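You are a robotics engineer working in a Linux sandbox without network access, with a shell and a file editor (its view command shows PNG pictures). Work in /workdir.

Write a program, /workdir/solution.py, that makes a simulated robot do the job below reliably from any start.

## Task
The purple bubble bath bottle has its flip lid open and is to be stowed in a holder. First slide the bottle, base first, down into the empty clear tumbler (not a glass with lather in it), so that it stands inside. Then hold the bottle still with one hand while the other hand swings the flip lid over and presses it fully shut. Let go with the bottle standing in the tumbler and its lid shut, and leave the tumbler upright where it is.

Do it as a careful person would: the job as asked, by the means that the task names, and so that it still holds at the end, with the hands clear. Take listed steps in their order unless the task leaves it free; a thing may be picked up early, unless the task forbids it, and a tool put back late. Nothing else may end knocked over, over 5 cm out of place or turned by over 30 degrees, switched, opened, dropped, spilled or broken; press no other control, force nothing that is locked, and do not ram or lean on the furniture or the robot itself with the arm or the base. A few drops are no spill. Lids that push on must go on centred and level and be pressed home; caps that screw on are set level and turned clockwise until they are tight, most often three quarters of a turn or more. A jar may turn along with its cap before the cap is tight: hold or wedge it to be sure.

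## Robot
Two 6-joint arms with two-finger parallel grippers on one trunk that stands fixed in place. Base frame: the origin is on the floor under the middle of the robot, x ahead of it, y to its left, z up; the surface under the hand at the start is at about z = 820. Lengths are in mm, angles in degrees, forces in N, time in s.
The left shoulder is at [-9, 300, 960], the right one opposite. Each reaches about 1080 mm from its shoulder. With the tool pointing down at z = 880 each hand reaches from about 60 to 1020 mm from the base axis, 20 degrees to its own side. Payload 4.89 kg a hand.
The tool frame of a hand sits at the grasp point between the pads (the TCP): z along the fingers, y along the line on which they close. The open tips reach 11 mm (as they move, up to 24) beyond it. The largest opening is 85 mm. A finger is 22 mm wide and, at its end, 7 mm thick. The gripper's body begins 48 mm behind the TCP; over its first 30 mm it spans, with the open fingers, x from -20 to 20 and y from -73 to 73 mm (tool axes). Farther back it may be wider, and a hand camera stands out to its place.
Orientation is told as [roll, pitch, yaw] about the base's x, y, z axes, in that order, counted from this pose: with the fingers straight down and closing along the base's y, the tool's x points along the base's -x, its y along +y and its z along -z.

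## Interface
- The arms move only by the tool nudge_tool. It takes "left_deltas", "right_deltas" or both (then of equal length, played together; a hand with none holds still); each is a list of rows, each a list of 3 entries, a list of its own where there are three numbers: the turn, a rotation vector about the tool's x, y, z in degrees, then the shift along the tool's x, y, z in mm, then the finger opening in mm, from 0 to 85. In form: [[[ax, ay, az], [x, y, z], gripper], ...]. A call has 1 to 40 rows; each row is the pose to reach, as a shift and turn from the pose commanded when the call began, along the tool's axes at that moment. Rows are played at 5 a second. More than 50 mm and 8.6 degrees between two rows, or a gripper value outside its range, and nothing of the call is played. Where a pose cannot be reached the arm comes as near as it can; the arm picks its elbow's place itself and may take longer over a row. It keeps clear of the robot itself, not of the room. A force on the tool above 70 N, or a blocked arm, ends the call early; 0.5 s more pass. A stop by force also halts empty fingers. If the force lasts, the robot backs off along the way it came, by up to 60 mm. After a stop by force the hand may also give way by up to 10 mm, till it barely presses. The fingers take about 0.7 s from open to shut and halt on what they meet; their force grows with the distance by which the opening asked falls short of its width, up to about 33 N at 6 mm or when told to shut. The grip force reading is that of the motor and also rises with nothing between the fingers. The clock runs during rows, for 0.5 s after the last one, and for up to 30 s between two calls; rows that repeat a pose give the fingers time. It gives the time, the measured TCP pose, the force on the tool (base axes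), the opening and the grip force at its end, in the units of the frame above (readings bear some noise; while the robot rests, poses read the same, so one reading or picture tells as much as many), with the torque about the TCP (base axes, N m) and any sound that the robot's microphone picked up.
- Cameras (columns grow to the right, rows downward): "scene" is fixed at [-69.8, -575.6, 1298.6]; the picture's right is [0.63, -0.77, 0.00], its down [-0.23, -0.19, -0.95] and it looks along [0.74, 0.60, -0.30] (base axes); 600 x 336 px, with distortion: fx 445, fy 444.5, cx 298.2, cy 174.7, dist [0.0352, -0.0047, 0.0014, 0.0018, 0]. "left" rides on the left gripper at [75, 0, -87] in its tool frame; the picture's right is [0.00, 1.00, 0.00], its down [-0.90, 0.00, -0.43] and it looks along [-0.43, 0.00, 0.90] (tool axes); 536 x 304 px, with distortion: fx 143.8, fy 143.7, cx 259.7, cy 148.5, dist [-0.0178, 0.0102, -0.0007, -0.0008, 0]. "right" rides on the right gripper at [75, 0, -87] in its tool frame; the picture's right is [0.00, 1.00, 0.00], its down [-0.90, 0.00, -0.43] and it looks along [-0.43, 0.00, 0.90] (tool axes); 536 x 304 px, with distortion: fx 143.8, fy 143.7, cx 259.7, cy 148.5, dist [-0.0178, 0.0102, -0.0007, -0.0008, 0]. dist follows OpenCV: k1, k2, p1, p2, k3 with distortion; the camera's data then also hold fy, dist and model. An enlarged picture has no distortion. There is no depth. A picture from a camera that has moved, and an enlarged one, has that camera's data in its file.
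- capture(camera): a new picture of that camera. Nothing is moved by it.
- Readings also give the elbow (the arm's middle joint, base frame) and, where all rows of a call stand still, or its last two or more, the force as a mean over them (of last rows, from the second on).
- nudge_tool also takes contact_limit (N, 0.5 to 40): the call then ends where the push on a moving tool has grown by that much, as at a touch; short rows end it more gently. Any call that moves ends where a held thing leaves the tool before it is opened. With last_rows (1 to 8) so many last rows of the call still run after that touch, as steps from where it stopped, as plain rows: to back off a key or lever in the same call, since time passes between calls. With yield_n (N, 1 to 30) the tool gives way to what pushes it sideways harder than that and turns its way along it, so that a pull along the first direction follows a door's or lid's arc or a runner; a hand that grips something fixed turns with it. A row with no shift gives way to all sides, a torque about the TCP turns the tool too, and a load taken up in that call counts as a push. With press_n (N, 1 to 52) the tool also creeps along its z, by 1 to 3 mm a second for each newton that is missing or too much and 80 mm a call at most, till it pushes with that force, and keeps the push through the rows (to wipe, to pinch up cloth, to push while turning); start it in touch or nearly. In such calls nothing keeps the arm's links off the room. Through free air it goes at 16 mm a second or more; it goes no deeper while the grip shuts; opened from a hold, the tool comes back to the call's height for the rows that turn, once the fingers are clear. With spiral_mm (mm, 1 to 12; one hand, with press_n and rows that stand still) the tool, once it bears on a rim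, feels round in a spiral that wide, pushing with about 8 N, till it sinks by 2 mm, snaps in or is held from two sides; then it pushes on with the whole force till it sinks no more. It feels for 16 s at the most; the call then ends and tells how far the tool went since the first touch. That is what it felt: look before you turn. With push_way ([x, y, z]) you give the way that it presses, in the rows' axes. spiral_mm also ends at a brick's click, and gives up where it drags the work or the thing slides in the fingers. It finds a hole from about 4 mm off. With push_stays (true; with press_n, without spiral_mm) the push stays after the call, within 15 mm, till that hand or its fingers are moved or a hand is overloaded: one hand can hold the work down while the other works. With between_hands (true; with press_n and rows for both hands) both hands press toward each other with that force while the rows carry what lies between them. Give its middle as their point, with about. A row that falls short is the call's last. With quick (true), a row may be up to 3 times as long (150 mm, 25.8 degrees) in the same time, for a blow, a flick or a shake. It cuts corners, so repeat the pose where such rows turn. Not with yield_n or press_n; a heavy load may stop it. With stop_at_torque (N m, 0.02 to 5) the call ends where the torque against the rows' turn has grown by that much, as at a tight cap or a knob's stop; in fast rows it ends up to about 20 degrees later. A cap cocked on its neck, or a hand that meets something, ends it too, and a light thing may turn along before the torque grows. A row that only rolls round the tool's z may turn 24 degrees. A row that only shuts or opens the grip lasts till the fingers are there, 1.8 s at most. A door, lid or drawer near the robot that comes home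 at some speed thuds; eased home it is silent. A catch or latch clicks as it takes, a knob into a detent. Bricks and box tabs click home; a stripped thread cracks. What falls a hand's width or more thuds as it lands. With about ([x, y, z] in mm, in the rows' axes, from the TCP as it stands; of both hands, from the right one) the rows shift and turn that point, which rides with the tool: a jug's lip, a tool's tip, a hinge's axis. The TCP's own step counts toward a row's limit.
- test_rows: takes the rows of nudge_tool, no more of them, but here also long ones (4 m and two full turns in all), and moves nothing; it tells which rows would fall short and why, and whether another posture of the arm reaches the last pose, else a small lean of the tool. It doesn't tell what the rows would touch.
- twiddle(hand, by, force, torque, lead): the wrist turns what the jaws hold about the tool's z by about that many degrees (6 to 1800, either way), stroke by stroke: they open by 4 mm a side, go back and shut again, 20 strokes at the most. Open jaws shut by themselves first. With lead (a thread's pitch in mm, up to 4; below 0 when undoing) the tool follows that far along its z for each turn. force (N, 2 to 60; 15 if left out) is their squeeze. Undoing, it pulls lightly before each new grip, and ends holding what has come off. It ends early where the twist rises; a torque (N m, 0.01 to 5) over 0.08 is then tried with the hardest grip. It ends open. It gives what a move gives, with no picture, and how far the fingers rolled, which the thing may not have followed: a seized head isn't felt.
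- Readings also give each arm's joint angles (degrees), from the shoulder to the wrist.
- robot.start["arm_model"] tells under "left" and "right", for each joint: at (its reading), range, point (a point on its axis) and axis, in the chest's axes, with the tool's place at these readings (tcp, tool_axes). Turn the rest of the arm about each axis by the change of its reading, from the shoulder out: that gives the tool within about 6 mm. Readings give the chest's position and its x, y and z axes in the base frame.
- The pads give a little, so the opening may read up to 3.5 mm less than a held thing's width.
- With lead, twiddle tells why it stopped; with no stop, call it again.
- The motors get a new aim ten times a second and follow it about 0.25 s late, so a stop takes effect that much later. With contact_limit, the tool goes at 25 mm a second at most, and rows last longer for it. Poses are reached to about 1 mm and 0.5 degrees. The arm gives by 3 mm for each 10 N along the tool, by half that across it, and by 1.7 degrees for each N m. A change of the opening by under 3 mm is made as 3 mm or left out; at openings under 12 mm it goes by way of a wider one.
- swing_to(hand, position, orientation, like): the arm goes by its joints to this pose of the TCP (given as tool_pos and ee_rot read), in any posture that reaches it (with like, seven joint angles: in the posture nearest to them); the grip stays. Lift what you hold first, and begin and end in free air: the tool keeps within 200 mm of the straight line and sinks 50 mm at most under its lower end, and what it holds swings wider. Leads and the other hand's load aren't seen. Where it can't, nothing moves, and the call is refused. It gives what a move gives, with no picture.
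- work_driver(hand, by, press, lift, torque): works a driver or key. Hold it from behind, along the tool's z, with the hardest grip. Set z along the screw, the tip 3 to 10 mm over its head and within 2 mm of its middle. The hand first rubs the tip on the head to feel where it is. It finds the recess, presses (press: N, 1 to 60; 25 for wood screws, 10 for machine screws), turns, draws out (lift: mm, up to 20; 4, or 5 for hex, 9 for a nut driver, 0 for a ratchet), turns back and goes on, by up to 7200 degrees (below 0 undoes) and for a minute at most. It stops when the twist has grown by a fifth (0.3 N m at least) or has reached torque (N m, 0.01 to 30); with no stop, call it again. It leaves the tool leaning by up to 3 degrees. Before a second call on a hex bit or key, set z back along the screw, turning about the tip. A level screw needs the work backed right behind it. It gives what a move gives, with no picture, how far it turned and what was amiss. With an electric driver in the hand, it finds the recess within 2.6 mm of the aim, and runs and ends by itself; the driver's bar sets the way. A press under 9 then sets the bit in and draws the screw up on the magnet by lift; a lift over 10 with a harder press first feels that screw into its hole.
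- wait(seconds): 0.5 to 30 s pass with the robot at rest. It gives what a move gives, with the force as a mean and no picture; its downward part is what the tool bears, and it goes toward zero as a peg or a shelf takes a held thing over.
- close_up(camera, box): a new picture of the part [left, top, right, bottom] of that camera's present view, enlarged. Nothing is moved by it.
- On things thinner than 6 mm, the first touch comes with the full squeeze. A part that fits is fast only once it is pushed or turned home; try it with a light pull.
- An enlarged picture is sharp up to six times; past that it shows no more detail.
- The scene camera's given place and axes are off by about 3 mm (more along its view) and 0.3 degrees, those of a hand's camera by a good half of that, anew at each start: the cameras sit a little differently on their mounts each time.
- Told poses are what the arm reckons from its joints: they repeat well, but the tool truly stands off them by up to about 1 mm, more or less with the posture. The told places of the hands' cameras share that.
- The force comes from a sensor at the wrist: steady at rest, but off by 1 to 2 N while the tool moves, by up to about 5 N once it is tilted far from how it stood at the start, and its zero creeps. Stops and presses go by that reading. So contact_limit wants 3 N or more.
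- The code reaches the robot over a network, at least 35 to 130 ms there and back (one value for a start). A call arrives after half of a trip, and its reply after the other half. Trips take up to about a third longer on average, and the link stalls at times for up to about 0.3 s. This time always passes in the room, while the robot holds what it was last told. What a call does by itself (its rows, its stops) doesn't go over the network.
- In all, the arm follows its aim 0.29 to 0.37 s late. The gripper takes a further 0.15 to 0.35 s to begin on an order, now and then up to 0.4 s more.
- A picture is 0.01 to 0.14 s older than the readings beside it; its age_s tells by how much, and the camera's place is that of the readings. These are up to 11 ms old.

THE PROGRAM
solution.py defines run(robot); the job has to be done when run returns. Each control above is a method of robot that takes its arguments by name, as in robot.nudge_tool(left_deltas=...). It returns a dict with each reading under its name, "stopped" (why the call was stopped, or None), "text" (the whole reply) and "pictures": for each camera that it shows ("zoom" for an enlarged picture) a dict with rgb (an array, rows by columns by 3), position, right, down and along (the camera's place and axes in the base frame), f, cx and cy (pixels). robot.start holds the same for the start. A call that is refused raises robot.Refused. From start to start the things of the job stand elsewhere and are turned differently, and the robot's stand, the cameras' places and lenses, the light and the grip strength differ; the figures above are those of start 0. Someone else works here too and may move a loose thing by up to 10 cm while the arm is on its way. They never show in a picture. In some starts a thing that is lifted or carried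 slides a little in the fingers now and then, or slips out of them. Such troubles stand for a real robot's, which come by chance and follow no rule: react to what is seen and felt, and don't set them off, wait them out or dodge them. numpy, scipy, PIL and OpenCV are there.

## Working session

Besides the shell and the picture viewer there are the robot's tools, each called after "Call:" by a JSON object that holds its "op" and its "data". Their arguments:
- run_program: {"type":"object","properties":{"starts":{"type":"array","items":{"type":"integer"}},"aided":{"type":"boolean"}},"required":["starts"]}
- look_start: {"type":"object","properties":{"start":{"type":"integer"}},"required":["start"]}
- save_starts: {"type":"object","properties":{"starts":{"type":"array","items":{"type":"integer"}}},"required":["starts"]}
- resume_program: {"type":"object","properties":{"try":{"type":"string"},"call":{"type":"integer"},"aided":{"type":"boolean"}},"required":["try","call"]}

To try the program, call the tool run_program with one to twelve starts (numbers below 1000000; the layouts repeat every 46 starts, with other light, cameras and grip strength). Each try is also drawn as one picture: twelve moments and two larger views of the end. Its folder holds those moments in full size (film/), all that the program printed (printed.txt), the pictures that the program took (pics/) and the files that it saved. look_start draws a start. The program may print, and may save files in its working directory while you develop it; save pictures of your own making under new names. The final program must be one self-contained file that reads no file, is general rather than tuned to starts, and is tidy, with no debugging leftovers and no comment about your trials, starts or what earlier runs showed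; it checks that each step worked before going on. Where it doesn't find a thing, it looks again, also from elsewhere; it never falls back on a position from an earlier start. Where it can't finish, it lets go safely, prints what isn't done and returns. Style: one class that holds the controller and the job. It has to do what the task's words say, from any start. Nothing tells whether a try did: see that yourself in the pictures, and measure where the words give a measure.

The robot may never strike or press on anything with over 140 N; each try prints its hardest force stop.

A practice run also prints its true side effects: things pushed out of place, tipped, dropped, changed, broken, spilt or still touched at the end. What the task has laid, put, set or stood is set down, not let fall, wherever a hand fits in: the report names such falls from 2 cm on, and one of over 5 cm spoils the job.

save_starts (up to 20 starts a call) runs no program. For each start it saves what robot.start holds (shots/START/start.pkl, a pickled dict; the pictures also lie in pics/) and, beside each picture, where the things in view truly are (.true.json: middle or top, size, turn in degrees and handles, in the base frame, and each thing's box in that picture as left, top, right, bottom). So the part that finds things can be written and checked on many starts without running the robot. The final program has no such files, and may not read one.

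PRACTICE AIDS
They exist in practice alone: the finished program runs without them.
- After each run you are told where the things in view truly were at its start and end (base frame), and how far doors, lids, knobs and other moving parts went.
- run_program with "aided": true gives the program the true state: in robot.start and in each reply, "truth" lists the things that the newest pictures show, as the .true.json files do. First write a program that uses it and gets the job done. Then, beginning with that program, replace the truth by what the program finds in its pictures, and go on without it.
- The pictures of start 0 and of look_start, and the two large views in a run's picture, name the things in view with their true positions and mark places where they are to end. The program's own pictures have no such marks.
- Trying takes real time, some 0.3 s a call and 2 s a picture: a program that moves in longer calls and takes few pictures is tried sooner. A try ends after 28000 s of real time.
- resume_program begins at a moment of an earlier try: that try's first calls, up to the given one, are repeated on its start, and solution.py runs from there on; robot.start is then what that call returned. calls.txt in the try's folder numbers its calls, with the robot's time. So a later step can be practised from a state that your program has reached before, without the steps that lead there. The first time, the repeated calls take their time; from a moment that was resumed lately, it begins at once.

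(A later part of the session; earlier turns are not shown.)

View /workdir/runs/040_start143/film.png

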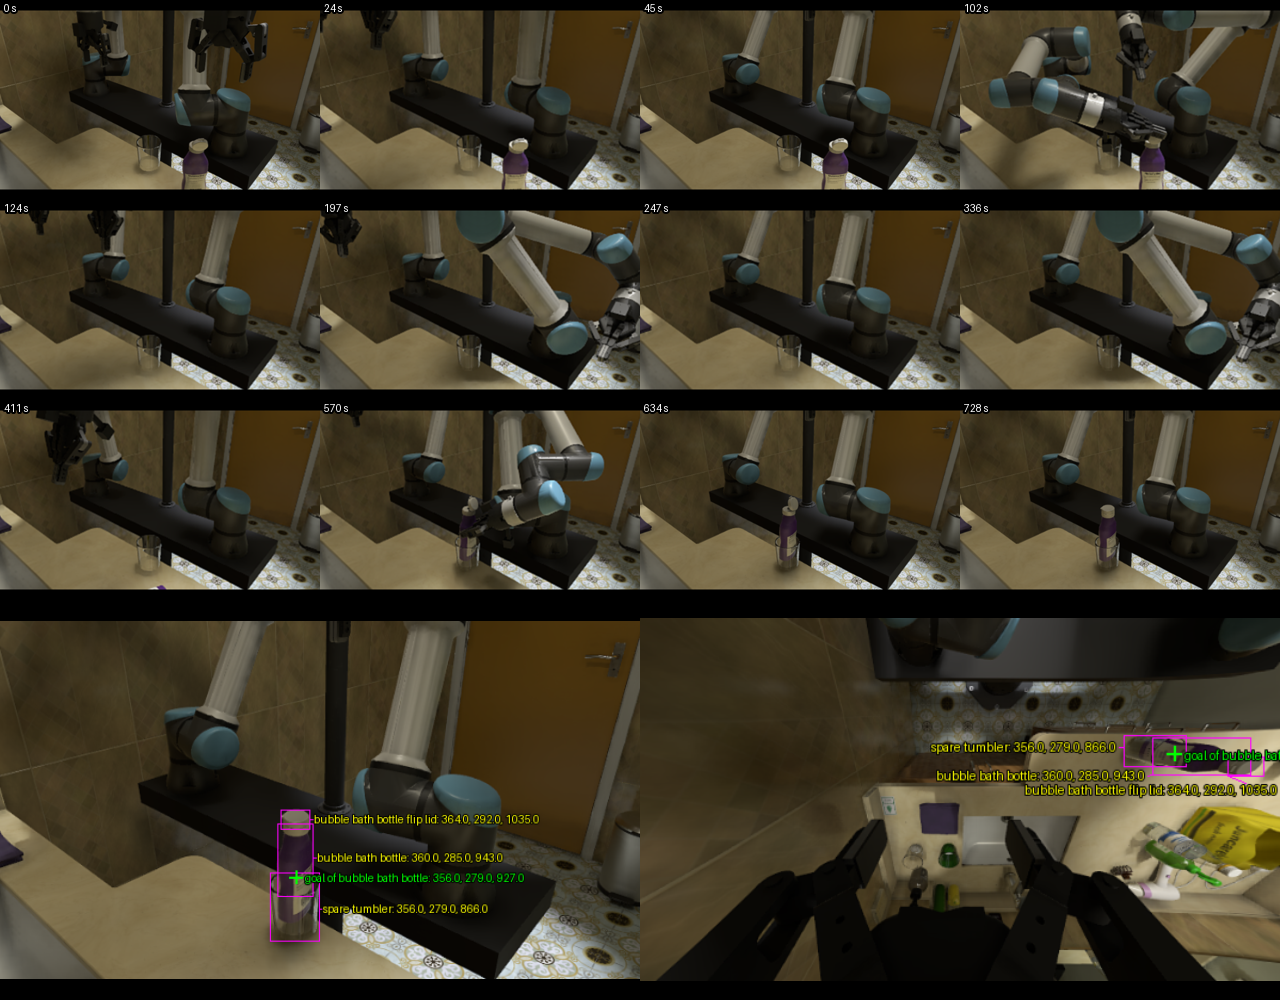

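```bash
cd /workdir; python - <<'E'
import glob
from PIL import Image, ImageDraw
fs=sorted(glob.glob('runs/040_start143/pics/*_zoom.png'))[-24:]
W=Image.new('RGB',(6*250,4*145))
for i,f in enumerate(fs):
    im=Image.open(f).convert('RGB'); im.thumbnail((248,143)); ImageDraw.Draw(im).text((2,2),f.split('/')[-1][:3],fill='yellow'); W.paste(im,((i%6)*250,(i//6)*145))
W.save('view/z143.png')
E
```

```text
(no output)
```

View /workdir/view/z143.png

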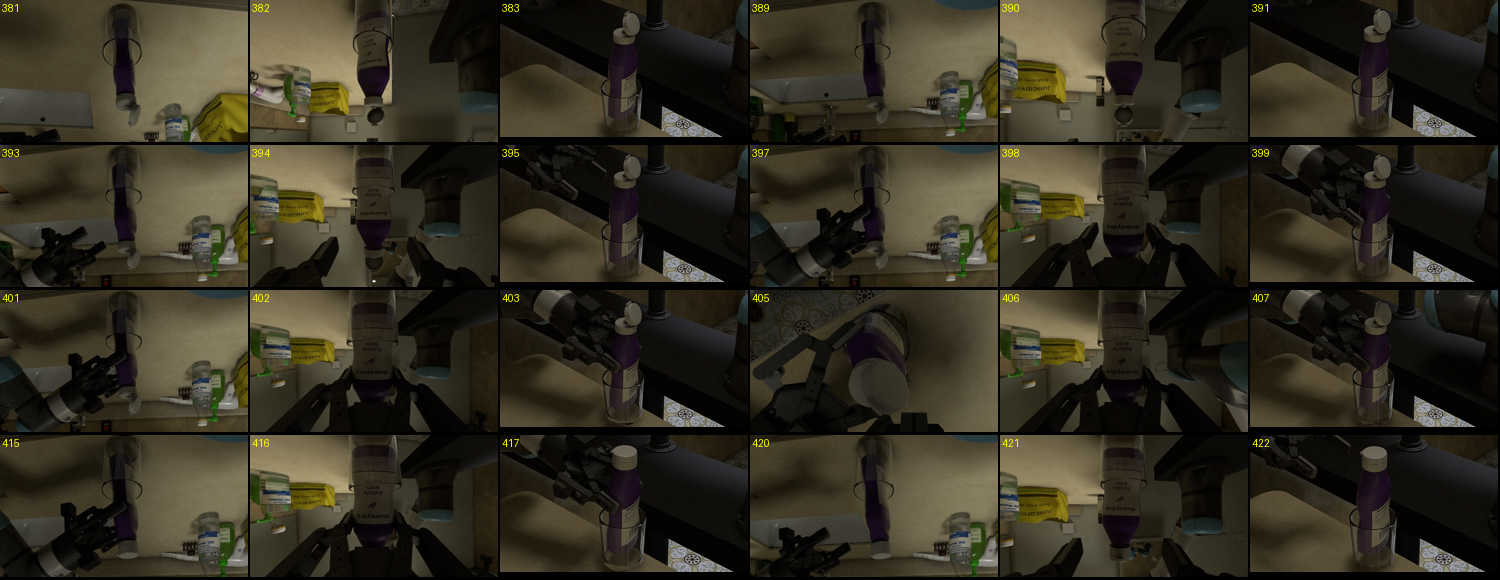

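Call:
{"op": "run_program", "data": {"starts": [152,153,155,156,157,158,159,160,162,163,166]}}

```text
start 152: the program ran to its end; ended at 332 s after 176 calls; force stops 0; side effects: none; picture: runs/041_start152/film.png
truly, at the start (base frame, mm): bubble bath bottle middle [735.0, -98.0, 908.0], turned -109.0 degrees; spare tumbler middle [409.0, -253.0, 866.0], turned -116.0 degrees; bubble bath bottle flip lid middle [763.0, -108.0, 1014.0], turned to 110.0 degrees (shut 0.0, open 150.0); white lid middle [870.0, -170.0, 1030.0], turned -105.0 degrees
truly, at the end (base frame, mm): bubble bath bottle middle [408.0, -252.0, 944.0], turned 157.0 degrees; spare tumbler middle [408.0, -254.0, 866.0], turned -117.0 degrees; bubble bath bottle flip lid middle [408.0, -250.0, 1036.0], turned to -0.0 degrees (shut 0.0, open 150.0)
truly, parts that move: bubble bath bottle flip lid turns from 0 (shut) to 150 (open) degrees: 110 at the start, -0 to 110.9 on the way, -0 at the end; wall cabinet mirror door turns from 0 (shut) to 105 (open) degrees: 0 at the start, 0 to 0 on the way, 0 at the end; dish soap pump slides from 0 (shut) to 15 (open) mm: -0 at the start, -0 to -0 on the way, -0 at the end; top right drawer slides from 0 (shut) to 380 (open) mm: 0 at the start, 0 to 0 on the way, 0 at the end; brown hair clip wing turns from 0 (shut) to 50 (open) degrees: -0 at the start, -0 to -0 on the way, -0 at the end; hair dryer switch slides from 0 (shut) to 22 (open) mm: -0 at the start, -0 to -0 on the way, -0 at the end
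Setback: the bottle has slid too far in the fingers.
Done: the bottle stands in the tumbler with its lid shut.

start 153: the program ran to its end; ended at 178 s after 109 calls; force stops 0; side effects: none; picture: runs/041_start153/film.png
truly, at the start (base frame, mm): bubble bath bottle middle [899.0, 93.0, 908.0], turned 158.0 degrees; spare tumbler middle [588.0, 11.0, 866.0], turned 108.0 degrees; bubble bath bottle flip lid middle [888.0, 65.0, 1014.0], turned to 110.0 degrees (shut 0.0, open 150.0); lid middle [911.0, 233.0, 964.0], turned -135.0 degrees; deodorant can middle [911.0, 233.0, 897.0], turned -135.0 degrees
truly, at the end (base frame, mm): bubble bath bottle middle [588.0, 8.0, 944.0], turned 145.0 degrees; spare tumbler middle [587.0, 10.0, 866.0], turned 108.0 degrees; bubble bath bottle flip lid middle [589.0, 7.0, 1037.0], turned to -0.0 degrees (shut 0.0, open 150.0)
truly, parts that move: bubble bath bottle flip lid turns from 0 (shut) to 150 (open) degrees: 110 at the start, -0 to 110.3 on the way, -0 at the end; wall cabinet mirror door turns from 0 (shut) to 105 (open) degrees: 0 at the start, 0 to 0 on the way, 0 at the end; dish soap pump slides from 0 (shut) to 15 (open) mm: -0 at the start, -0 to -0 on the way, -0 at the end; top right drawer slides from 0 (shut) to 380 (open) mm: 0 at the start, 0 to 0 on the way, 0 at the end; top left drawer slides from 0 (shut) to 380 (open) mm: 0 at the start, 0 to 0 on the way, 0 at the end
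Done: the bottle stands in the tumbler with its lid shut.

start 155: the program ran to its end; ended at 176 s after 107 calls; force stops 0; side effects: none; picture: runs/041_start155/film.png
truly, at the start (base frame, mm): bubble bath bottle middle [817.0, -78.0, 908.0], turned -67.0 degrees; spare tumbler middle [679.0, 0.0, 866.0], turned -52.0 degrees; bubble bath bottle flip lid middle [844.0, -67.0, 1014.0], turned to 110.0 degrees (shut 0.0, open 150.0); white lid middle [870.0, -240.0, 1030.0], turned -105.0 degrees
truly, at the end (base frame, mm): bubble bath bottle middle [679.0, -1.0, 943.0], turned -13.0 degrees; spare tumbler middle [677.0, 0.0, 866.0], turned -55.0 degrees; bubble bath bottle flip lid middle [680.0, -3.0, 1036.0], turned to -0.0 degrees (shut 0.0, open 150.0)
truly, parts that move: bubble bath bottle flip lid turns from 0 (shut) to 150 (open) degrees: 110 at the start, -0 to 110.3 on the way, -0 at the end; wall cabinet mirror door turns from 0 (shut) to 105 (open) degrees: 0 at the start, 0 to 0 on the way, 0 at the end; dish soap pump slides from 0 (shut) to 15 (open) mm: -0 at the start, -0 to -0 on the way, -0 at the end; top right drawer slides from 0 (shut) to 380 (open) mm: 0 at the start, 0 to 0 on the way, 0 at the end; top left drawer slides from 0 (shut) to 380 (open) mm: 0 at the start, 0 to 0 on the way, 0 at the end; brown hair clip wing turns from 0 (shut) to 50 (open) degrees: -0 at the start, -0 to -0 on the way, -0 at the end
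Done: the bottle stands in the tumbler with its lid shut.

start 156: the program ran to its end; ended at 183 s after 115 calls; force stops 0; side effects: none; picture: runs/041_start156/film.png
truly, at the start (base frame, mm): bubble bath bottle middle [563.0, 324.0, 908.0], turned -8.0 degrees; spare tumbler middle [552.0, 428.0, 866.0], turned 20.0 degrees; bubble bath bottle flip lid middle [567.0, 353.0, 1014.0], turned to 110.0 degrees (shut 0.0, open 150.0); lid middle [430.0, 661.0, 964.0], turned -90.0 degrees; white lid middle [685.0, 495.0, 1030.0], turned -60.0 degrees
truly, at the end (base frame, mm): bubble bath bottle middle [553.0, 428.0, 944.0], turned -36.0 degrees; spare tumbler middle [552.0, 428.0, 866.0], turned 22.0 degrees; bubble bath bottle flip lid middle [554.0, 428.0, 1036.0], turned to -0.0 degrees (shut 0.0, open 150.0)
truly, parts that move: bubble bath bottle flip lid turns from 0 (shut) to 150 (open) degrees: 110 at the start, -0 to 110.3 on the way, -0 at the end; dish soap pump slides from 0 (shut) to 15 (open) mm: -0 at the start, -0 to -0 on the way, -0 at the end; foam soap pump slides from 0 (shut) to 15 (open) mm: -0 at the start, -0 to -0 on the way, -0 at the end; tap lever turns from 0 (shut) to 25 (open) degrees: -0 at the start, -0 to -0 on the way, -0 at the end; temperature lever turns from -45 (shut) to 45 (open) degrees: -3 at the start, -3 to -3 on the way, -3 at the end; socket lid turns from 0 (shut) to 100 (open) degrees: -0 at the start, -0 to -0 on the way, -0 at the end; brown hair clip wing turns from 0 (shut) to 50 (open) degrees: -0 at the start, -0 to -0 on the way, -0 at the end; drain stopper turns from 0 (shut) to 90 (open) degrees: 90 at the start, 90 to 90 on the way, 90 at the end
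Done: the bottle stands in the tumbler with its lid shut.

start 157: the program ran to its end; ended at 212 s after 108 calls; force stops 0; side effects: none; picture: runs/041_start157/film.png
truly, at the start (base frame, mm): bubble bath bottle middle [653.0, -85.0, 908.0], turned -99.0 degrees; spare tumbler middle [767.0, 0.0, 866.0], turned 129.0 degrees; bubble bath bottle flip lid middle [682.0, -90.0, 1014.0], turned to 110.0 degrees (shut 0.0, open 150.0)
truly, at the end (base frame, mm): bubble bath bottle middle [767.0, -1.0, 943.0], turned -132.0 degrees; spare tumbler middle [767.0, 0.0, 866.0], turned 132.0 degrees; bubble bath bottle flip lid middle [767.0, -1.0, 1036.0], turned to -0.0 degrees (shut 0.0, open 150.0)
truly, parts that move: bubble bath bottle flip lid turns from 0 (shut) to 150 (open) degrees: 110 at the start, -0 to 110.3 on the way, -0 at the end; wall cabinet mirror door turns from 0 (shut) to 105 (open) degrees: 0 at the start, 0 to 0 on the way, 0 at the end; dish soap pump slides from 0 (shut) to 15 (open) mm: -0 at the start, -0 to -0 on the way, -0 at the end; top right drawer slides from 0 (shut) to 380 (open) mm: 0 at the start, 0 to 0 on the way, 0 at the end; brown hair clip wing turns from 0 (shut) to 50 (open) degrees: -0 at the start, -0 to -0 on the way, -0 at the end
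Done: the bottle stands in the tumbler with its lid shut.

start 158: the program ran to its end; ended at 182 s after 107 calls; force stops 0; side effects: none; picture: runs/041_start158/film.png
truly, at the start (base frame, mm): bubble bath bottle middle [829.0, -16.0, 908.0], turned -70.0 degrees; spare tumbler middle [483.0, -242.0, 866.0], turned 74.0 degrees; bubble bath bottle flip lid middle [858.0, -6.0, 1014.0], turned to 110.0 degrees (shut 0.0, open 150.0); lid middle [771.0, 93.0, 964.0], turned -135.0 degrees; deodorant can middle [771.0, 93.0, 897.0], turned -135.0 degrees
truly, at the end (base frame, mm): bubble bath bottle middle [484.0, -243.0, 943.0], turned -124.0 degrees; spare tumbler middle [483.0, -243.0, 866.0], turned 74.0 degrees; bubble bath bottle flip lid middle [484.0, -243.0, 1036.0], turned to -0.0 degrees (shut 0.0, open 150.0)
truly, parts that move: bubble bath bottle flip lid turns from 0 (shut) to 150 (open) degrees: 110 at the start, -0 to 110.3 on the way, -0 at the end; wall cabinet mirror door turns from 0 (shut) to 105 (open) degrees: 0 at the start, 0 to 0 on the way, 0 at the end; dish soap pump slides from 0 (shut) to 15 (open) mm: -0 at the start, -0 to -0 on the way, -0 at the end; top right drawer slides from 0 (shut) to 380 (open) mm: 0 at the start, 0 to 0 on the way, 0 at the end; brown hair clip wing turns from 0 (shut) to 50 (open) degrees: -0 at the start, -0 to -0 on the way, -0 at the end; hair dryer switch slides from 0 (shut) to 22 (open) mm: -0 at the start, -0 to -0 on the way, -0 at the end; top left drawer slides from 0 (shut) to 380 (open) mm: 0 at the start, 0 to 0 on the way, 0 at the end
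Done: the bottle stands in the tumbler with its lid shut.

start 159: the program ran to its end; ended at 233 s after 129 calls; force stops 0; side effects: none; picture: runs/041_start159/film.png
truly, at the start (base frame, mm): bubble bath bottle middle [926.0, 52.0, 908.0], turned 94.0 degrees; spare tumbler middle [762.0, -15.0, 866.0], turned -15.0 degrees; bubble bath bottle flip lid middle [896.0, 50.0, 1014.0], turned to 110.0 degrees (shut 0.0, open 150.0)
truly, at the end (base frame, mm): bubble bath bottle middle [763.0, -19.0, 944.0], turned 133.0 degrees; spare tumbler middle [761.0, -15.0, 866.0], turned -14.0 degrees; bubble bath bottle flip lid middle [765.0, -23.0, 1037.0], turned to -0.0 degrees (shut 0.0, open 150.0)
truly, parts that move: bubble bath bottle flip lid turns from 0 (shut) to 150 (open) degrees: 110 at the start, -0 to 110.3 on the way, -0 at the end; wall cabinet mirror door turns from 0 (shut) to 105 (open) degrees: 0 at the start, 0 to 0 on the way, 0 at the end; dish soap pump slides from 0 (shut) to 15 (open) mm: -0 at the start, -0 to -0 on the way, -0 at the end; top right drawer slides from 0 (shut) to 380 (open) mm: 0 at the start, 0 to 0 on the way, 0 at the end; top left drawer slides from 0 (shut) to 380 (open) mm: 0 at the start, 0 to 0 on the way, 0 at the end
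Done: the bottle stands in the tumbler with its lid shut.

start 160: the program ran to its end; ended at 194 s after 107 calls; force stops 0; side effects: none; picture: runs/041_start160/film.png
truly, at the start (base frame, mm): bubble bath bottle middle [678.0, -158.0, 908.0], turned -5.0 degrees; spare tumbler middle [753.0, 12.0, 866.0], turned 125.0 degrees; bubble bath bottle flip lid middle [681.0, -128.0, 1014.0], turned to 110.0 degrees (shut 0.0, open 150.0); white lid middle [870.0, -170.0, 1030.0], turned -105.0 degrees; tap lever middle [682.0, -744.0, 970.0], turned to -0.0 degrees (shut 0.0, open 25.0)
truly, at the end (base frame, mm): bubble bath bottle middle [752.0, 13.0, 943.0], turned 36.0 degrees; spare tumbler middle [753.0, 13.0, 866.0], turned 123.0 degrees; bubble bath bottle flip lid middle [752.0, 13.0, 1036.0], turned to -0.0 degrees (shut 0.0, open 150.0)
truly, parts that move: bubble bath bottle flip lid turns from 0 (shut) to 150 (open) degrees: 110 at the start, -0 to 110.3 on the way, -0 at the end; tap lever turns from 0 (shut) to 25 (open) degrees: -0 at the start, -0 to -0 on the way, -0 at the end; wall cabinet mirror door turns from 0 (shut) to 105 (open) degrees: 0 at the start, 0 to 0 on the way, 0 at the end; dish soap pump slides from 0 (shut) to 15 (open) mm: -0 at the start, -0 to -0 on the way, -0 at the end; top right drawer slides from 0 (shut) to 380 (open) mm: 0 at the start, 0 to 0 on the way, 0 at the end; brown hair clip wing turns from 0 (shut) to 50 (open) degrees: -0 at the start, -0 to -0 on the way, -0 at the end
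Done: the bottle stands in the tumbler with its lid shut.

start 162: the program ran to its end; ended at 190 s after 113 calls; force stops 0; side effects: none; picture: runs/041_start162/film.png
truly, at the start (base frame, mm): bubble bath bottle middle [836.0, 36.0, 908.0], turned 166.0 degrees; spare tumbler middle [853.0, 202.0, 866.0], turned 168.0 degrees; bubble bath bottle flip lid middle [829.0, 7.0, 1014.0], turned to 110.0 degrees (shut 0.0, open 150.0); white lid middle [870.0, -170.0, 1030.0], turned -105.0 degrees; water bottle middle [870.0, -170.0, 926.0], turned -105.0 degrees
truly, at the end (base frame, mm): bubble bath bottle middle [850.0, 198.0, 940.0], turned -120.0 degrees; spare tumbler middle [855.0, 205.0, 866.0], turned 170.0 degrees; bubble bath bottle flip lid middle [844.0, 191.0, 1032.0], turned to -0.0 degrees (shut 0.0, open 150.0)
truly, parts that move: bubble bath bottle flip lid turns from 0 (shut) to 150 (open) degrees: 110 at the start, -0 to 110.3 on the way, -0 at the end; wall cabinet mirror door turns from 0 (shut) to 105 (open) degrees: 0 at the start, 0 to 0 on the way, 0 at the end; dish soap pump slides from 0 (shut) to 15 (open) mm: -0 at the start, -0 to -0 on the way, -0 at the end; top right drawer slides from 0 (shut) to 380 (open) mm: 0 at the start, 0 to 0 on the way, 0 at the end; top left drawer slides from 0 (shut) to 380 (open) mm: 0 at the start, 0 to 0 on the way, 0 at the end; hair dryer switch slides from 0 (shut) to 22 (open) mm: -0 at the start, -0 to -0 on the way, -0 at the end; brown hair clip wing turns from 0 (shut) to 50 (open) degrees: -0 at the start, -0 to -0 on the way, -0 at the end
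Done: the bottle stands in the tumbler with its lid shut.

start 163: the program ran to its end; ended at 179 s after 112 calls; force stops 0; side effects: none; picture: runs/041_start163/film.png
truly, at the start (base frame, mm): bubble bath bottle middle [867.0, 28.0, 908.0], turned -13.0 degrees; spare tumbler middle [666.0, -38.0, 866.0], turned 143.0 degrees; bubble bath bottle flip lid middle [873.0, 57.0, 1014.0], turned to 110.0 degrees (shut 0.0, open 150.0)
truly, at the end (base frame, mm): bubble bath bottle middle [667.0, -39.0, 946.0], turned -36.0 degrees; spare tumbler middle [665.0, -38.0, 866.0], turned 141.0 degrees; bubble bath bottle flip lid middle [668.0, -41.0, 1038.0], turned to -0.0 degrees (shut 0.0, open 150.0)
truly, parts that move: bubble bath bottle flip lid turns from 0 (shut) to 150 (open) degrees: 110 at the start, -0 to 110.3 on the way, -0 at the end; wall cabinet mirror door turns from 0 (shut) to 105 (open) degrees: 0 at the start, 0 to 0 on the way, 0 at the end; dish soap pump slides from 0 (shut) to 15 (open) mm: -0 at the start, -0 to -0 on the way, -0 at the end; top right drawer slides from 0 (shut) to 380 (open) mm: 0 at the start, 0 to 0 on the way, 0 at the end; brown hair clip wing turns from 0 (shut) to 50 (open) degrees: -0 at the start, -0 to -0 on the way, -0 at the end; top left drawer slides from 0 (shut) to 380 (open) mm: 0 at the start, 0 to 0 on the way, 0 at the end
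Done: the bottle stands in the tumbler with its lid shut.

start 166: the simulator could not run this start; take another
```

```bash
cd /workdir; cmp solution.py dev/main_039.py
```

```text
(no output)
```

Call:
{"op": "run_program", "data": {"starts": [212,169,171,172,174,175,176,177,178,180,182,183]}}

```text
start 212: the program ran to its end; ended at 195 s after 111 calls; force stops 0; side effects: none; picture: runs/042_start212/film.png
truly, at the start (base frame, mm): bubble bath bottle middle [979.0, 183.0, 908.0], turned 167.0 degrees; spare tumbler middle [665.0, -93.0, 866.0], turned 126.0 degrees; bubble bath bottle flip lid middle [973.0, 154.0, 1014.0], turned to 110.0 degrees (shut 0.0, open 150.0); white lid middle [834.0, -205.0, 1030.0], turned -105.0 degrees
truly, at the end (base frame, mm): bubble bath bottle middle [671.0, -97.0, 941.0], turned 158.0 degrees; spare tumbler middle [663.0, -93.0, 866.0], turned 124.0 degrees; bubble bath bottle flip lid middle [680.0, -100.0, 1033.0], turned to -0.0 degrees (shut 0.0, open 150.0)
truly, parts that move: bubble bath bottle flip lid turns from 0 (shut) to 150 (open) degrees: 110 at the start, -0 to 110.3 on the way, -0 at the end; wall cabinet mirror door turns from 0 (shut) to 105 (open) degrees: 0 at the start, 0 to 0 on the way, 0 at the end; dish soap pump slides from 0 (shut) to 15 (open) mm: -0 at the start, -0 to -0 on the way, -0 at the end; top left drawer slides from 0 (shut) to 380 (open) mm: 0 at the start, 0 to 0 on the way, 0 at the end; top right drawer slides from 0 (shut) to 380 (open) mm: 0 at the start, 0 to 0 on the way, 0 at the end; brown hair clip wing turns from 0 (shut) to 50 (open) degrees: -0 at the start, -0 to -0 on the way, -0 at the end
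Done: the bottle stands in the tumbler with its lid shut.

start 169: the program ran to its end; ended at 201 s after 112 calls; force stops 0; side effects: none; picture: runs/042_start169/film.png
truly, at the start (base frame, mm): bubble bath bottle middle [910.0, 267.0, 908.0], turned -142.0 degrees; spare tumbler middle [689.0, 13.0, 866.0], turned -65.0 degrees; bubble bath bottle flip lid middle [928.0, 243.0, 1014.0], turned to 110.0 degrees (shut 0.0, open 150.0)
truly, at the end (base frame, mm): bubble bath bottle middle [694.0, 8.0, 941.0], turned 157.0 degrees; spare tumbler middle [687.0, 13.0, 866.0], turned -66.0 degrees; bubble bath bottle flip lid middle [703.0, 4.0, 1033.0], turned to -0.0 degrees (shut 0.0, open 150.0)
truly, parts that move: bubble bath bottle flip lid turns from 0 (shut) to 150 (open) degrees: 110 at the start, -0 to 110.3 on the way, -0 at the end; wall cabinet mirror door turns from 0 (shut) to 105 (open) degrees: 0 at the start, 0 to 0 on the way, 0 at the end; dish soap pump slides from 0 (shut) to 15 (open) mm: -0 at the start, -0 to -0 on the way, -0 at the end; top left drawer slides from 0 (shut) to 380 (open) mm: 0 at the start, 0 to 0 on the way, 0 at the end; top right drawer slides from 0 (shut) to 380 (open) mm: 0 at the start, 0 to 0 on the way, 0 at the end
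Done: the bottle stands in the tumbler with its lid shut.

start 171: the program ran to its end; ended at 232 s after 114 calls; force stops 0; side effects: none; picture: runs/042_start171/film.png
truly, at the start (base frame, mm): bubble bath bottle middle [539.0, 613.0, 908.0], turned 38.0 degrees; spare tumbler middle [349.0, 377.0, 866.0], turned -88.0 degrees; bubble bath bottle flip lid middle [521.0, 636.0, 1014.0], turned to 110.0 degrees (shut 0.0, open 150.0); lid middle [430.0, 628.0, 964.0], turned -90.0 degrees; deodorant can middle [430.0, 628.0, 897.0], turned -90.0 degrees; white lid middle [685.0, 495.0, 1030.0], turned -60.0 degrees; water bottle middle [685.0, 495.0, 926.0], turned -60.0 degrees
truly, at the end (base frame, mm): bubble bath bottle middle [350.0, 375.0, 944.0], turned -35.0 degrees; spare tumbler middle [350.0, 376.0, 866.0], turned -93.0 degrees; bubble bath bottle flip lid middle [351.0, 374.0, 1036.0], turned to -0.0 degrees (shut 0.0, open 150.0)
truly, parts that move: bubble bath bottle flip lid turns from 0 (shut) to 150 (open) degrees: 110 at the start, -0 to 110.5 on the way, -0 at the end; dish soap pump slides from 0 (shut) to 15 (open) mm: -0 at the start, -0 to -0 on the way, -0 at the end; foam soap pump slides from 0 (shut) to 15 (open) mm: -0 at the start, -0 to -0 on the way, -0 at the end; tap lever turns from 0 (shut) to 25 (open) degrees: -0 at the start, -0 to -0 on the way, -0 at the end; temperature lever turns from -45 (shut) to 45 (open) degrees: -3 at the start, -3 to -3 on the way, -3 at the end; socket lid turns from 0 (shut) to 100 (open) degrees: -0 at the start, -0 to -0 on the way, -0 at the end; brown hair clip wing turns from 0 (shut) to 50 (open) degrees: -0 at the start, -0 to -0 on the way,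 -0 at the end; hair dryer switch slides from 0 (shut) to 22 (open) mm: -0 at the start, -0 to -0 on the way, -0 at the end
Done: the bottle stands in the tumbler with its lid shut.

start 172: the program ran to its end; ended at 202 s after 109 calls; force stops 0; side effects: none; picture: runs/042_start172/film.png
truly, at the start (base frame, mm): bubble bath bottle middle [521.0, 423.0, 908.0], turned -5.0 degrees; spare tumbler middle [509.0, 129.0, 866.0], turned -87.0 degrees; bubble bath bottle flip lid middle [523.0, 453.0, 1014.0], turned to 110.0 degrees (shut 0.0, open 150.0); lid middle [430.0, 594.0, 964.0], turned -90.0 degrees; white lid middle [685.0, 495.0, 1030.0], turned -60.0 degrees; deodorant can middle [430.0, 594.0, 897.0], turned -90.0 degrees; dish soap pump middle [773.0, 549.0, 991.0], slid to -0.0 (shut 0.0, open 15.0); water bottle middle [685.0, 495.0, 926.0], turned -60.0 degrees; paper bag middle [672.0, 697.0, 881.0]
truly, at the end (base frame, mm): bubble bath bottle middle [510.0, 129.0, 944.0], turned -71.0 degrees; spare tumbler middle [510.0, 128.0, 866.0], turned -88.0 degrees; bubble bath bottle flip lid middle [510.0, 130.0, 1036.0], turned to -0.0 degrees (shut 0.0, open 150.0); lid middle [430.0, 594.0, 964.0], turned -90.0 degrees
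truly, parts that move: bubble bath bottle flip lid turns from 0 (shut) to 150 (open) degrees: 110 at the start, -0 to 110.3 on the way, -0 at the end; dish soap pump slides from 0 (shut) to 15 (open) mm: -0 at the start, -0 to -0 on the way, -0 at the end; foam soap pump slides from 0 (shut) to 15 (open) mm: -0 at the start, -0 to -0 on the way, -0 at the end; tap lever turns from 0 (shut) to 25 (open) degrees: -0 at the start, -0 to -0 on the way, -0 at the end; temperature lever turns from -45 (shut) to 45 (open) degrees: -3 at the start, -3 to -3 on the way, -3 at the end; socket lid turns from 0 (shut) to 100 (open) degrees: -0 at the start, -0 to -0 on the way, -0 at the end; top right drawer slides from 0 (shut) to 380 (open) mm: 0 at the start, 0 to 0 on the way, 0 at the end; brown hair clip wing turns from 0 (shut) to 50 (open) degrees: -0 at the start, -0 to -0 on the way, -0 at the end
Done: the bottle stands in the tumbler with its lid shut.

start 174: the program ran to its end; ended at 208 s after 112 calls; force stops 0; side effects: none; picture: runs/042_start174/film.png
truly, at the start (base frame, mm): bubble bath bottle middle [758.0, 81.0, 908.0], turned -10.0 degrees; spare tumbler middle [517.0, -214.0, 866.0], turned 101.0 degrees; bubble bath bottle flip lid middle [763.0, 110.0, 1014.0], turned to 110.0 degrees (shut 0.0, open 150.0); lid middle [845.0, 216.0, 964.0], turned -135.0 degrees; deodorant can middle [845.0, 216.0, 897.0], turned -135.0 degrees
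truly, at the end (base frame, mm): bubble bath bottle middle [516.0, -213.0, 944.0], turned 1.0 degrees; spare tumbler middle [517.0, -214.0, 866.0], turned 97.0 degrees; bubble bath bottle flip lid middle [515.0, -213.0, 1037.0], turned to -0.0 degrees (shut 0.0, open 150.0)
truly, parts that move: bubble bath bottle flip lid turns from 0 (shut) to 150 (open) degrees: 110 at the start, -0 to 110.3 on the way, -0 at the end; wall cabinet mirror door turns from 0 (shut) to 105 (open) degrees: 0 at the start, 0 to 0 on the way, 0 at the end; dish soap pump slides from 0 (shut) to 15 (open) mm: -0 at the start, -0 to -0 on the way, -0 at the end; top right drawer slides from 0 (shut) to 380 (open) mm: 0 at the start, 0 to 0 on the way, 0 at the end; top left drawer slides from 0 (shut) to 380 (open) mm: 0 at the start, 0 to 0 on the way, 0 at the end
Done: the bottle stands in the tumbler with its lid shut.

start 175: the program ran to its end; ended at 218 s after 131 calls; force stops 0; side effects: none; picture: runs/042_start175/film.png
truly, at the start (base frame, mm): bubble bath bottle middle [749.0, 77.0, 908.0], turned -34.0 degrees; spare tumbler middle [735.0, -61.0, 866.0], turned -108.0 degrees; bubble bath bottle flip lid middle [766.0, 102.0, 1014.0], turned to 110.0 degrees (shut 0.0, open 150.0); white lid middle [834.0, -205.0, 1030.0], turned -105.0 degrees
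truly, at the end (base frame, mm): bubble bath bottle middle [741.0, -66.0, 942.0], turned -47.0 degrees; spare tumbler middle [736.0, -59.0, 866.0], turned -106.0 degrees; bubble bath bottle flip lid middle [747.0, -73.0, 1035.0], turned to -0.0 degrees (shut 0.0, open 150.0)
truly, parts that move: bubble bath bottle flip lid turns from 0 (shut) to 150 (open) degrees: 110 at the start, -0 to 110.6 on the way, -0 at the end; wall cabinet mirror door turns from 0 (shut) to 105 (open) degrees: 0 at the start, 0 to 0 on the way, 0 at the end; dish soap pump slides from 0 (shut) to 15 (open) mm: -0 at the start, -0 to -0 on the way, -0 at the end; top right drawer slides from 0 (shut) to 380 (open) mm: 0 at the start, 0 to 0 on the way, 0 at the end; top left drawer slides from 0 (shut) to 380 (open) mm: 0 at the start, 0 to 0 on the way, 0 at the end; brown hair clip wing turns from 0 (shut) to 50 (open) degrees: -0 at the start, -0 to -0 on the way, -0 at the end; hair dryer switch slides from 0 (shut) to 22 (open) mm: -0 at the start, -0 to -0 on the way, -0 at the end
Done: the bottle stands in the tumbler with its lid shut.

start 176: the program ran to its end; ended at 193 s after 108 calls; force stops 0; side effects: none; picture: runs/042_start176/film.png
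truly, at the start (base frame, mm): bubble bath bottle middle [718.0, 142.0, 908.0], turned 98.0 degrees; spare tumbler middle [848.0, -169.0, 866.0], turned 115.0 degrees; bubble bath bottle flip lid middle [689.0, 138.0, 1014.0], turned to 110.0 degrees (shut 0.0, open 150.0)
truly, at the end (base frame, mm): bubble bath bottle middle [847.0, -168.0, 943.0], turned 26.0 degrees; spare tumbler middle [847.0, -170.0, 866.0], turned 114.0 degrees; bubble bath bottle flip lid middle [848.0, -167.0, 1036.0], turned to -0.0 degrees (shut 0.0, open 150.0)
truly, parts that move: bubble bath bottle flip lid turns from 0 (shut) to 150 (open) degrees: 110 at the start, -0 to 110.3 on the way, -0 at the end; drain stopper turns from 0 (shut) to 90 (open) degrees: 90 at the start, 90 to 90 on the way, 90 at the end
Done: the bottle stands in the tumbler with its lid shut.

start 177: the program ran to its end; ended at 347 s after 180 calls; force stops 0; side effects: none; picture: runs/042_start177/film.png
truly, at the start (base frame, mm): bubble bath bottle middle [764.0, -11.0, 908.0], turned -77.0 degrees; spare tumbler middle [576.0, -242.0, 866.0], turned -7.0 degrees; bubble bath bottle flip lid middle [793.0, -4.0, 1014.0], turned to 110.0 degrees (shut 0.0, open 150.0); lid middle [782.0, 103.0, 964.0], turned -135.0 degrees; deodorant can middle [782.0, 103.0, 897.0], turned -135.0 degrees
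truly, at the end (base frame, mm): bubble bath bottle middle [576.0, -242.0, 943.0], turned -121.0 degrees; spare tumbler middle [576.0, -242.0, 866.0], turned -9.0 degrees; bubble bath bottle flip lid middle [575.0, -241.0, 1035.0], turned to -0.0 degrees (shut 0.0, open 150.0)
truly, parts that move: bubble bath bottle flip lid turns from 0 (shut) to 150 (open) degrees: 110 at the start, -0 to 110.5 on the way, -0 at the end; wall cabinet mirror door turns from 0 (shut) to 105 (open) degrees: 0 at the start, 0 to 0 on the way, 0 at the end; dish soap pump slides from 0 (shut) to 15 (open) mm: -0 at the start, -0 to -0 on the way, -0 at the end; top right drawer slides from 0 (shut) to 380 (open) mm: 0 at the start, 0 to 0 on the way, 0 at the end; brown hair clip wing turns from 0 (shut) to 50 (open) degrees: -0 at the start, -0 to -0 on the way, -0 at the end
Setback: the bottle has slid too far in the fingers.
Done: the bottle stands in the tumbler with its lid shut.

start 178: the program ran to its end; ended at 359 s after 186 calls; force stops 0; side effects: none; picture: runs/042_start178/film.png
truly, at the start (base frame, mm): bubble bath bottle middle [571.0, 514.0, 908.0], turned 106.0 degrees; spare tumbler middle [395.0, 214.0, 866.0], turned 171.0 degrees; bubble bath bottle flip lid middle [542.0, 506.0, 1014.0], turned to 110.0 degrees (shut 0.0, open 150.0); lid middle [430.0, 567.0, 964.0], turned -90.0 degrees; white lid middle [685.0, 495.0, 1030.0], turned -60.0 degrees; deodorant can middle [430.0, 567.0, 897.0], turned -90.0 degrees; dish soap pump middle [773.0, 549.0, 991.0], slid to -0.0 (shut 0.0, open 15.0); water bottle middle [685.0, 495.0, 926.0], turned -60.0 degrees
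truly, at the end (base frame, mm): bubble bath bottle middle [401.0, 213.0, 942.0], turned 12.0 degrees; spare tumbler middle [394.0, 214.0, 866.0], turned 174.0 degrees; bubble bath bottle flip lid middle [410.0, 213.0, 1034.0], turned to -0.0 degrees (shut 0.0, open 150.0); lid middle [430.0, 567.0, 964.0], turned -90.0 degrees
truly, parts that move: bubble bath bottle flip lid turns from 0 (shut) to 150 (open) degrees: 110 at the start, -0 to 110 on the way, -0 at the end; dish soap pump slides from 0 (shut) to 15 (open) mm: -0 at the start, -0 to -0 on the way, -0 at the end; foam soap pump slides from 0 (shut) to 15 (open) mm: -0 at the start, -0 to -0 on the way, -0 at the end; tap lever turns from 0 (shut) to 25 (open) degrees: -0 at the start, -0 to -0 on the way, -0 at the end; temperature lever turns from -45 (shut) to 45 (open) degrees: -3 at the start, -3 to -3 on the way, -3 at the end; socket lid turns from 0 (shut) to 100 (open) degrees: -0 at the start, -0 to -0 on the way, -0 at the end; brown hair clip wing turns from 0 (shut) to 50 (open) degrees: -0 at the start, -0 to -0 on the way, -0 at the end; hair dryer switch slides from 0 (shut) to 22 (open) mm: -0 at the start, -0 to -0 on the way, -0 at the end
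Setback: the bottle has slid too far in the fingers.
Done: the bottle stands in the tumbler with its lid shut.

start 180: the program ran to its end; ended at 253 s after 130 calls; force stops 0; side effects: none; picture: runs/042_start180/film.png
truly, at the start (base frame, mm): bubble bath bottle middle [348.0, 460.0, 908.0], turned -148.0 degrees; spare tumbler middle [538.0, 348.0, 866.0], turned -24.0 degrees; bubble bath bottle flip lid middle [364.0, 435.0, 1014.0], turned to 110.0 degrees (shut 0.0, open 150.0)
truly, at the end (base frame, mm): bubble bath bottle middle [540.0, 350.0, 944.0], turned -156.0 degrees; spare tumbler middle [537.0, 348.0, 866.0], turned -21.0 degrees; bubble bath bottle flip lid middle [543.0, 352.0, 1037.0], turned to -0.0 degrees (shut 0.0, open 150.0)
truly, parts that move: bubble bath bottle flip lid turns from 0 (shut) to 150 (open) degrees: 110 at the start, -0 to 110.3 on the way, -0 at the end; dish soap pump slides from 0 (shut) to 15 (open) mm: -0 at the start, -0 to -0 on the way, -0 at the end; foam soap pump slides from 0 (shut) to 15 (open) mm: -0 at the start, -0 to -0 on the way, -0 at the end; tap lever turns from 0 (shut) to 25 (open) degrees: -0 at the start, -0 to -0 on the way, -0 at the end; temperature lever turns from -45 (shut) to 45 (open) degrees: -3 at the start, -3 to -3 on the way, -3 at the end; socket lid turns from 0 (shut) to 100 (open) degrees: -0 at the start, -0 to -0 on the way, -0 at the end; top right drawer slides from 0 (shut) to 380 (open) mm: 0 at the start, 0 to 0 on the way, 0 at the end; brown hair clip wing turns from 0 (shut) to 50 (open) degrees: -0 at the start, -0 to -0 on the way, -0 at the end
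Done: the bottle stands in the tumbler with its lid shut.

start 182: the program ran to its end; ended at 748 s after 422 calls; force stops 0; side effects: shower gel on the floor; picture: runs/042_start182/film.png
truly, at the start (base frame, mm): bubble bath bottle middle [640.0, -18.0, 908.0], turned 180.0 degrees; spare tumbler middle [665.0, -174.0, 866.0], turned 34.0 degrees; bubble bath bottle flip lid middle [640.0, -47.0, 1014.0], turned to 110.0 degrees (shut 0.0, open 150.0)
truly, at the end (base frame, mm): bubble bath bottle middle [383.0, 648.0, 21.0], turned -104.0 degrees; spare tumbler middle [665.0, -174.0, 866.0], turned 34.0 degrees; bubble bath bottle flip lid middle [277.0, 673.0, 39.0], turned to 75.1 degrees (shut 0.0, open 150.0)
truly, parts that move: bubble bath bottle flip lid turns from 0 (shut) to 150 (open) degrees: 110 at the start, 75.1 to 110 on the way, 75.1 at the end; wall cabinet mirror door turns from 0 (shut) to 105 (open) degrees: 0 at the start, 0 to 0 on the way, 0 at the end; dish soap pump slides from 0 (shut) to 15 (open) mm: -0 at the start, -0 to -0 on the way, -0 at the end; top right drawer slides from 0 (shut) to 380 (open) mm: 0 at the start, 0 to 0 on the way, 0 at the end
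Setback: the bottle has slipped out of the hand.
Setback: the bottle is not in sight.
Setback: the bottle is not in sight.
Setback: the bottle is not in sight.
Setback: the bottle is not in sight.
Setback: the bottle is not in sight.
Setback: the bottle is not in sight.
Setback: the bottle is not in sight.
Setback: the left arm was stopped: stopped in row 6 (left hand): the held thing left the tool; the commanded pose is now the measured one.
Setback: the bottle is not in sight.
Setback: the bottle is not in sight.
Setback: the bottle is not in sight.
Not done: the bottle is not known to stand in the tumbler.
Not done: the lid is not known to be pressed shut.

start 183: the program ran to its end; ended at 297 s after 176 calls; force stops 0; side effects: none; picture: runs/042_start183/film.png
truly, at the start (base frame, mm): bubble bath bottle middle [694.0, 127.0, 908.0], turned -50.0 degrees; spare tumbler middle [674.0, -88.0, 866.0], turned -74.0 degrees; bubble bath bottle flip lid middle [716.0, 146.0, 1014.0], turned to 110.0 degrees (shut 0.0, open 150.0)
truly, at the end (base frame, mm): bubble bath bottle middle [673.0, -89.0, 943.0], turned -37.0 degrees; spare tumbler middle [674.0, -88.0, 866.0], turned -73.0 degrees; bubble bath bottle flip lid middle [673.0, -90.0, 1036.0], turned to -0.0 degrees (shut 0.0, open 150.0)
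truly, parts that move: bubble bath bottle flip lid turns from 0 (shut) to 150 (open) degrees: 110 at the start, -0 to 110.8 on the way, -0 at the end; wall cabinet mirror door turns from 0 (shut) to 105 (open) degrees: 0 at the start, 0 to 0 on the way, 0 at the end; dish soap pump slides from 0 (shut) to 15 (open) mm: -0 at the start, -0 to -0 on the way, -0 at the end; top right drawer slides from 0 (shut) to 380 (open) mm: 0 at the start, 0 to 0 on the way, 0 at the end; top left drawer slides from 0 (shut) to 380 (open) mm: 0 at the start, 0 to 0 on the way, 0 at the end; brown hair clip wing turns from 0 (shut) to 50 (open) degrees: -0 at the start, -0 to -0 on the way, -0 at the end
Setback: the bottle has slid too far in the fingers.
Done: the bottle stands in the tumbler with its lid shut.
```

```bash
cd /workdir; ls runs | tail -15; ls runs/042_start182; cat runs/042_start182/printed.txt; cat runs/042_start182/calls.txt | head -80; cmp solution.py dev/main_039.py
```

```text
041_start162
041_start163
041_start166
042_start169
042_start171
042_start172
042_start174
042_start175
042_start176
042_start177
042_start178
042_start180
042_start182
042_start183
042_start212
calls.txt
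film
film.png
pics
printed.txt
solution.py
Setback: the bottle has slipped out of the hand.
Setback: the bottle is not in sight.
Setback: the bottle is not in sight.
Setback: the bottle is not in sight.
Setback: the bottle is not in sight.
Setback: the bottle is not in sight.
Setback: the bottle is not in sight.
Setback: the bottle is not in sight.
Setback: the left arm was stopped: stopped in row 6 (left hand): the held thing left the tool; the commanded pose is now the measured one.
Setback: the bottle is not in sight.
Setback: the bottle is not in sight.
Setback: the bottle is not in sight.
Not done: the bottle is not known to stand in the tumbler.
Not done: the lid is not known to be pressed shut.
1 0.1 s capture
2 0.1 s capture
3 0.2 s capture
4 0.3 s capture
5 0.4 s capture
6 0.5 s capture
7 3.0 s nudge_tool
8 5.8 s nudge_tool
9 8.3 s nudge_tool
10 8.4 s capture
11 10.4 s nudge_tool
12 10.4 s capture
13 12.4 s nudge_tool
14 12.5 s capture
15 14.4 s nudge_tool
16 14.5 s capture
17 16.5 s nudge_tool
18 16.6 s capture
19 18.5 s nudge_tool
20 18.6 s capture
21 20.6 s nudge_tool
22 20.6 s capture
23 22.6 s nudge_tool
24 22.7 s capture
25 24.6 s nudge_tool
26 24.7 s capture
27 26.7 s nudge_tool
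28 26.8 s capture
29 29.0 s nudge_tool
30 29.1 s capture
31 31.4 s nudge_tool
32 31.5 s capture
33 33.3 s nudge_tool
34 33.4 s capture
35 35.1 s nudge_tool
36 35.2 s capture
37 39.4 s nudge_tool
38 43.5 s nudge_tool
39 43.6 s capture
40 70.6 s nudge_tool
41 74.9 s nudge_tool
42 75.0 s close_up
43 75.1 s close_up
44 75.2 s close_up
45 102.0 s nudge_tool
46 106.2 s nudge_tool
47 108.9 s nudge_tool
48 111.6 s nudge_tool
49 115.8 s nudge_tool
50 115.9 s close_up
51 116.0 s close_up
52 116.1 s close_up
53 118.6 s nudge_tool
54 118.7 s close_up
55 118.7 s close_up
56 118.8 s close_up
57 121.1 s nudge_tool
58 121.2 s close_up
59 121.3 s close_up
60 121.3 s close_up
61 123.9 s nudge_tool
62 126.2 s nudge_tool
63 127.5 s nudge_tool
64 131.7 s nudge_tool
65 133.5 s nudge_tool
66 138.2 s nudge_tool
67 138.3 s capture
68 138.4 s capture
69 138.4 s capture
70 140.2 s nudge_tool
71 140.3 s capture
72 142.1 s nudge_tool
73 142.1 s capture
74 144.1 s nudge_tool
75 144.2 s capture
76 146.1 s nudge_tool
77 146.2 s capture
78 148.2 s nudge_tool
79 148.2 s capture
80 150.2 s nudge_tool
```

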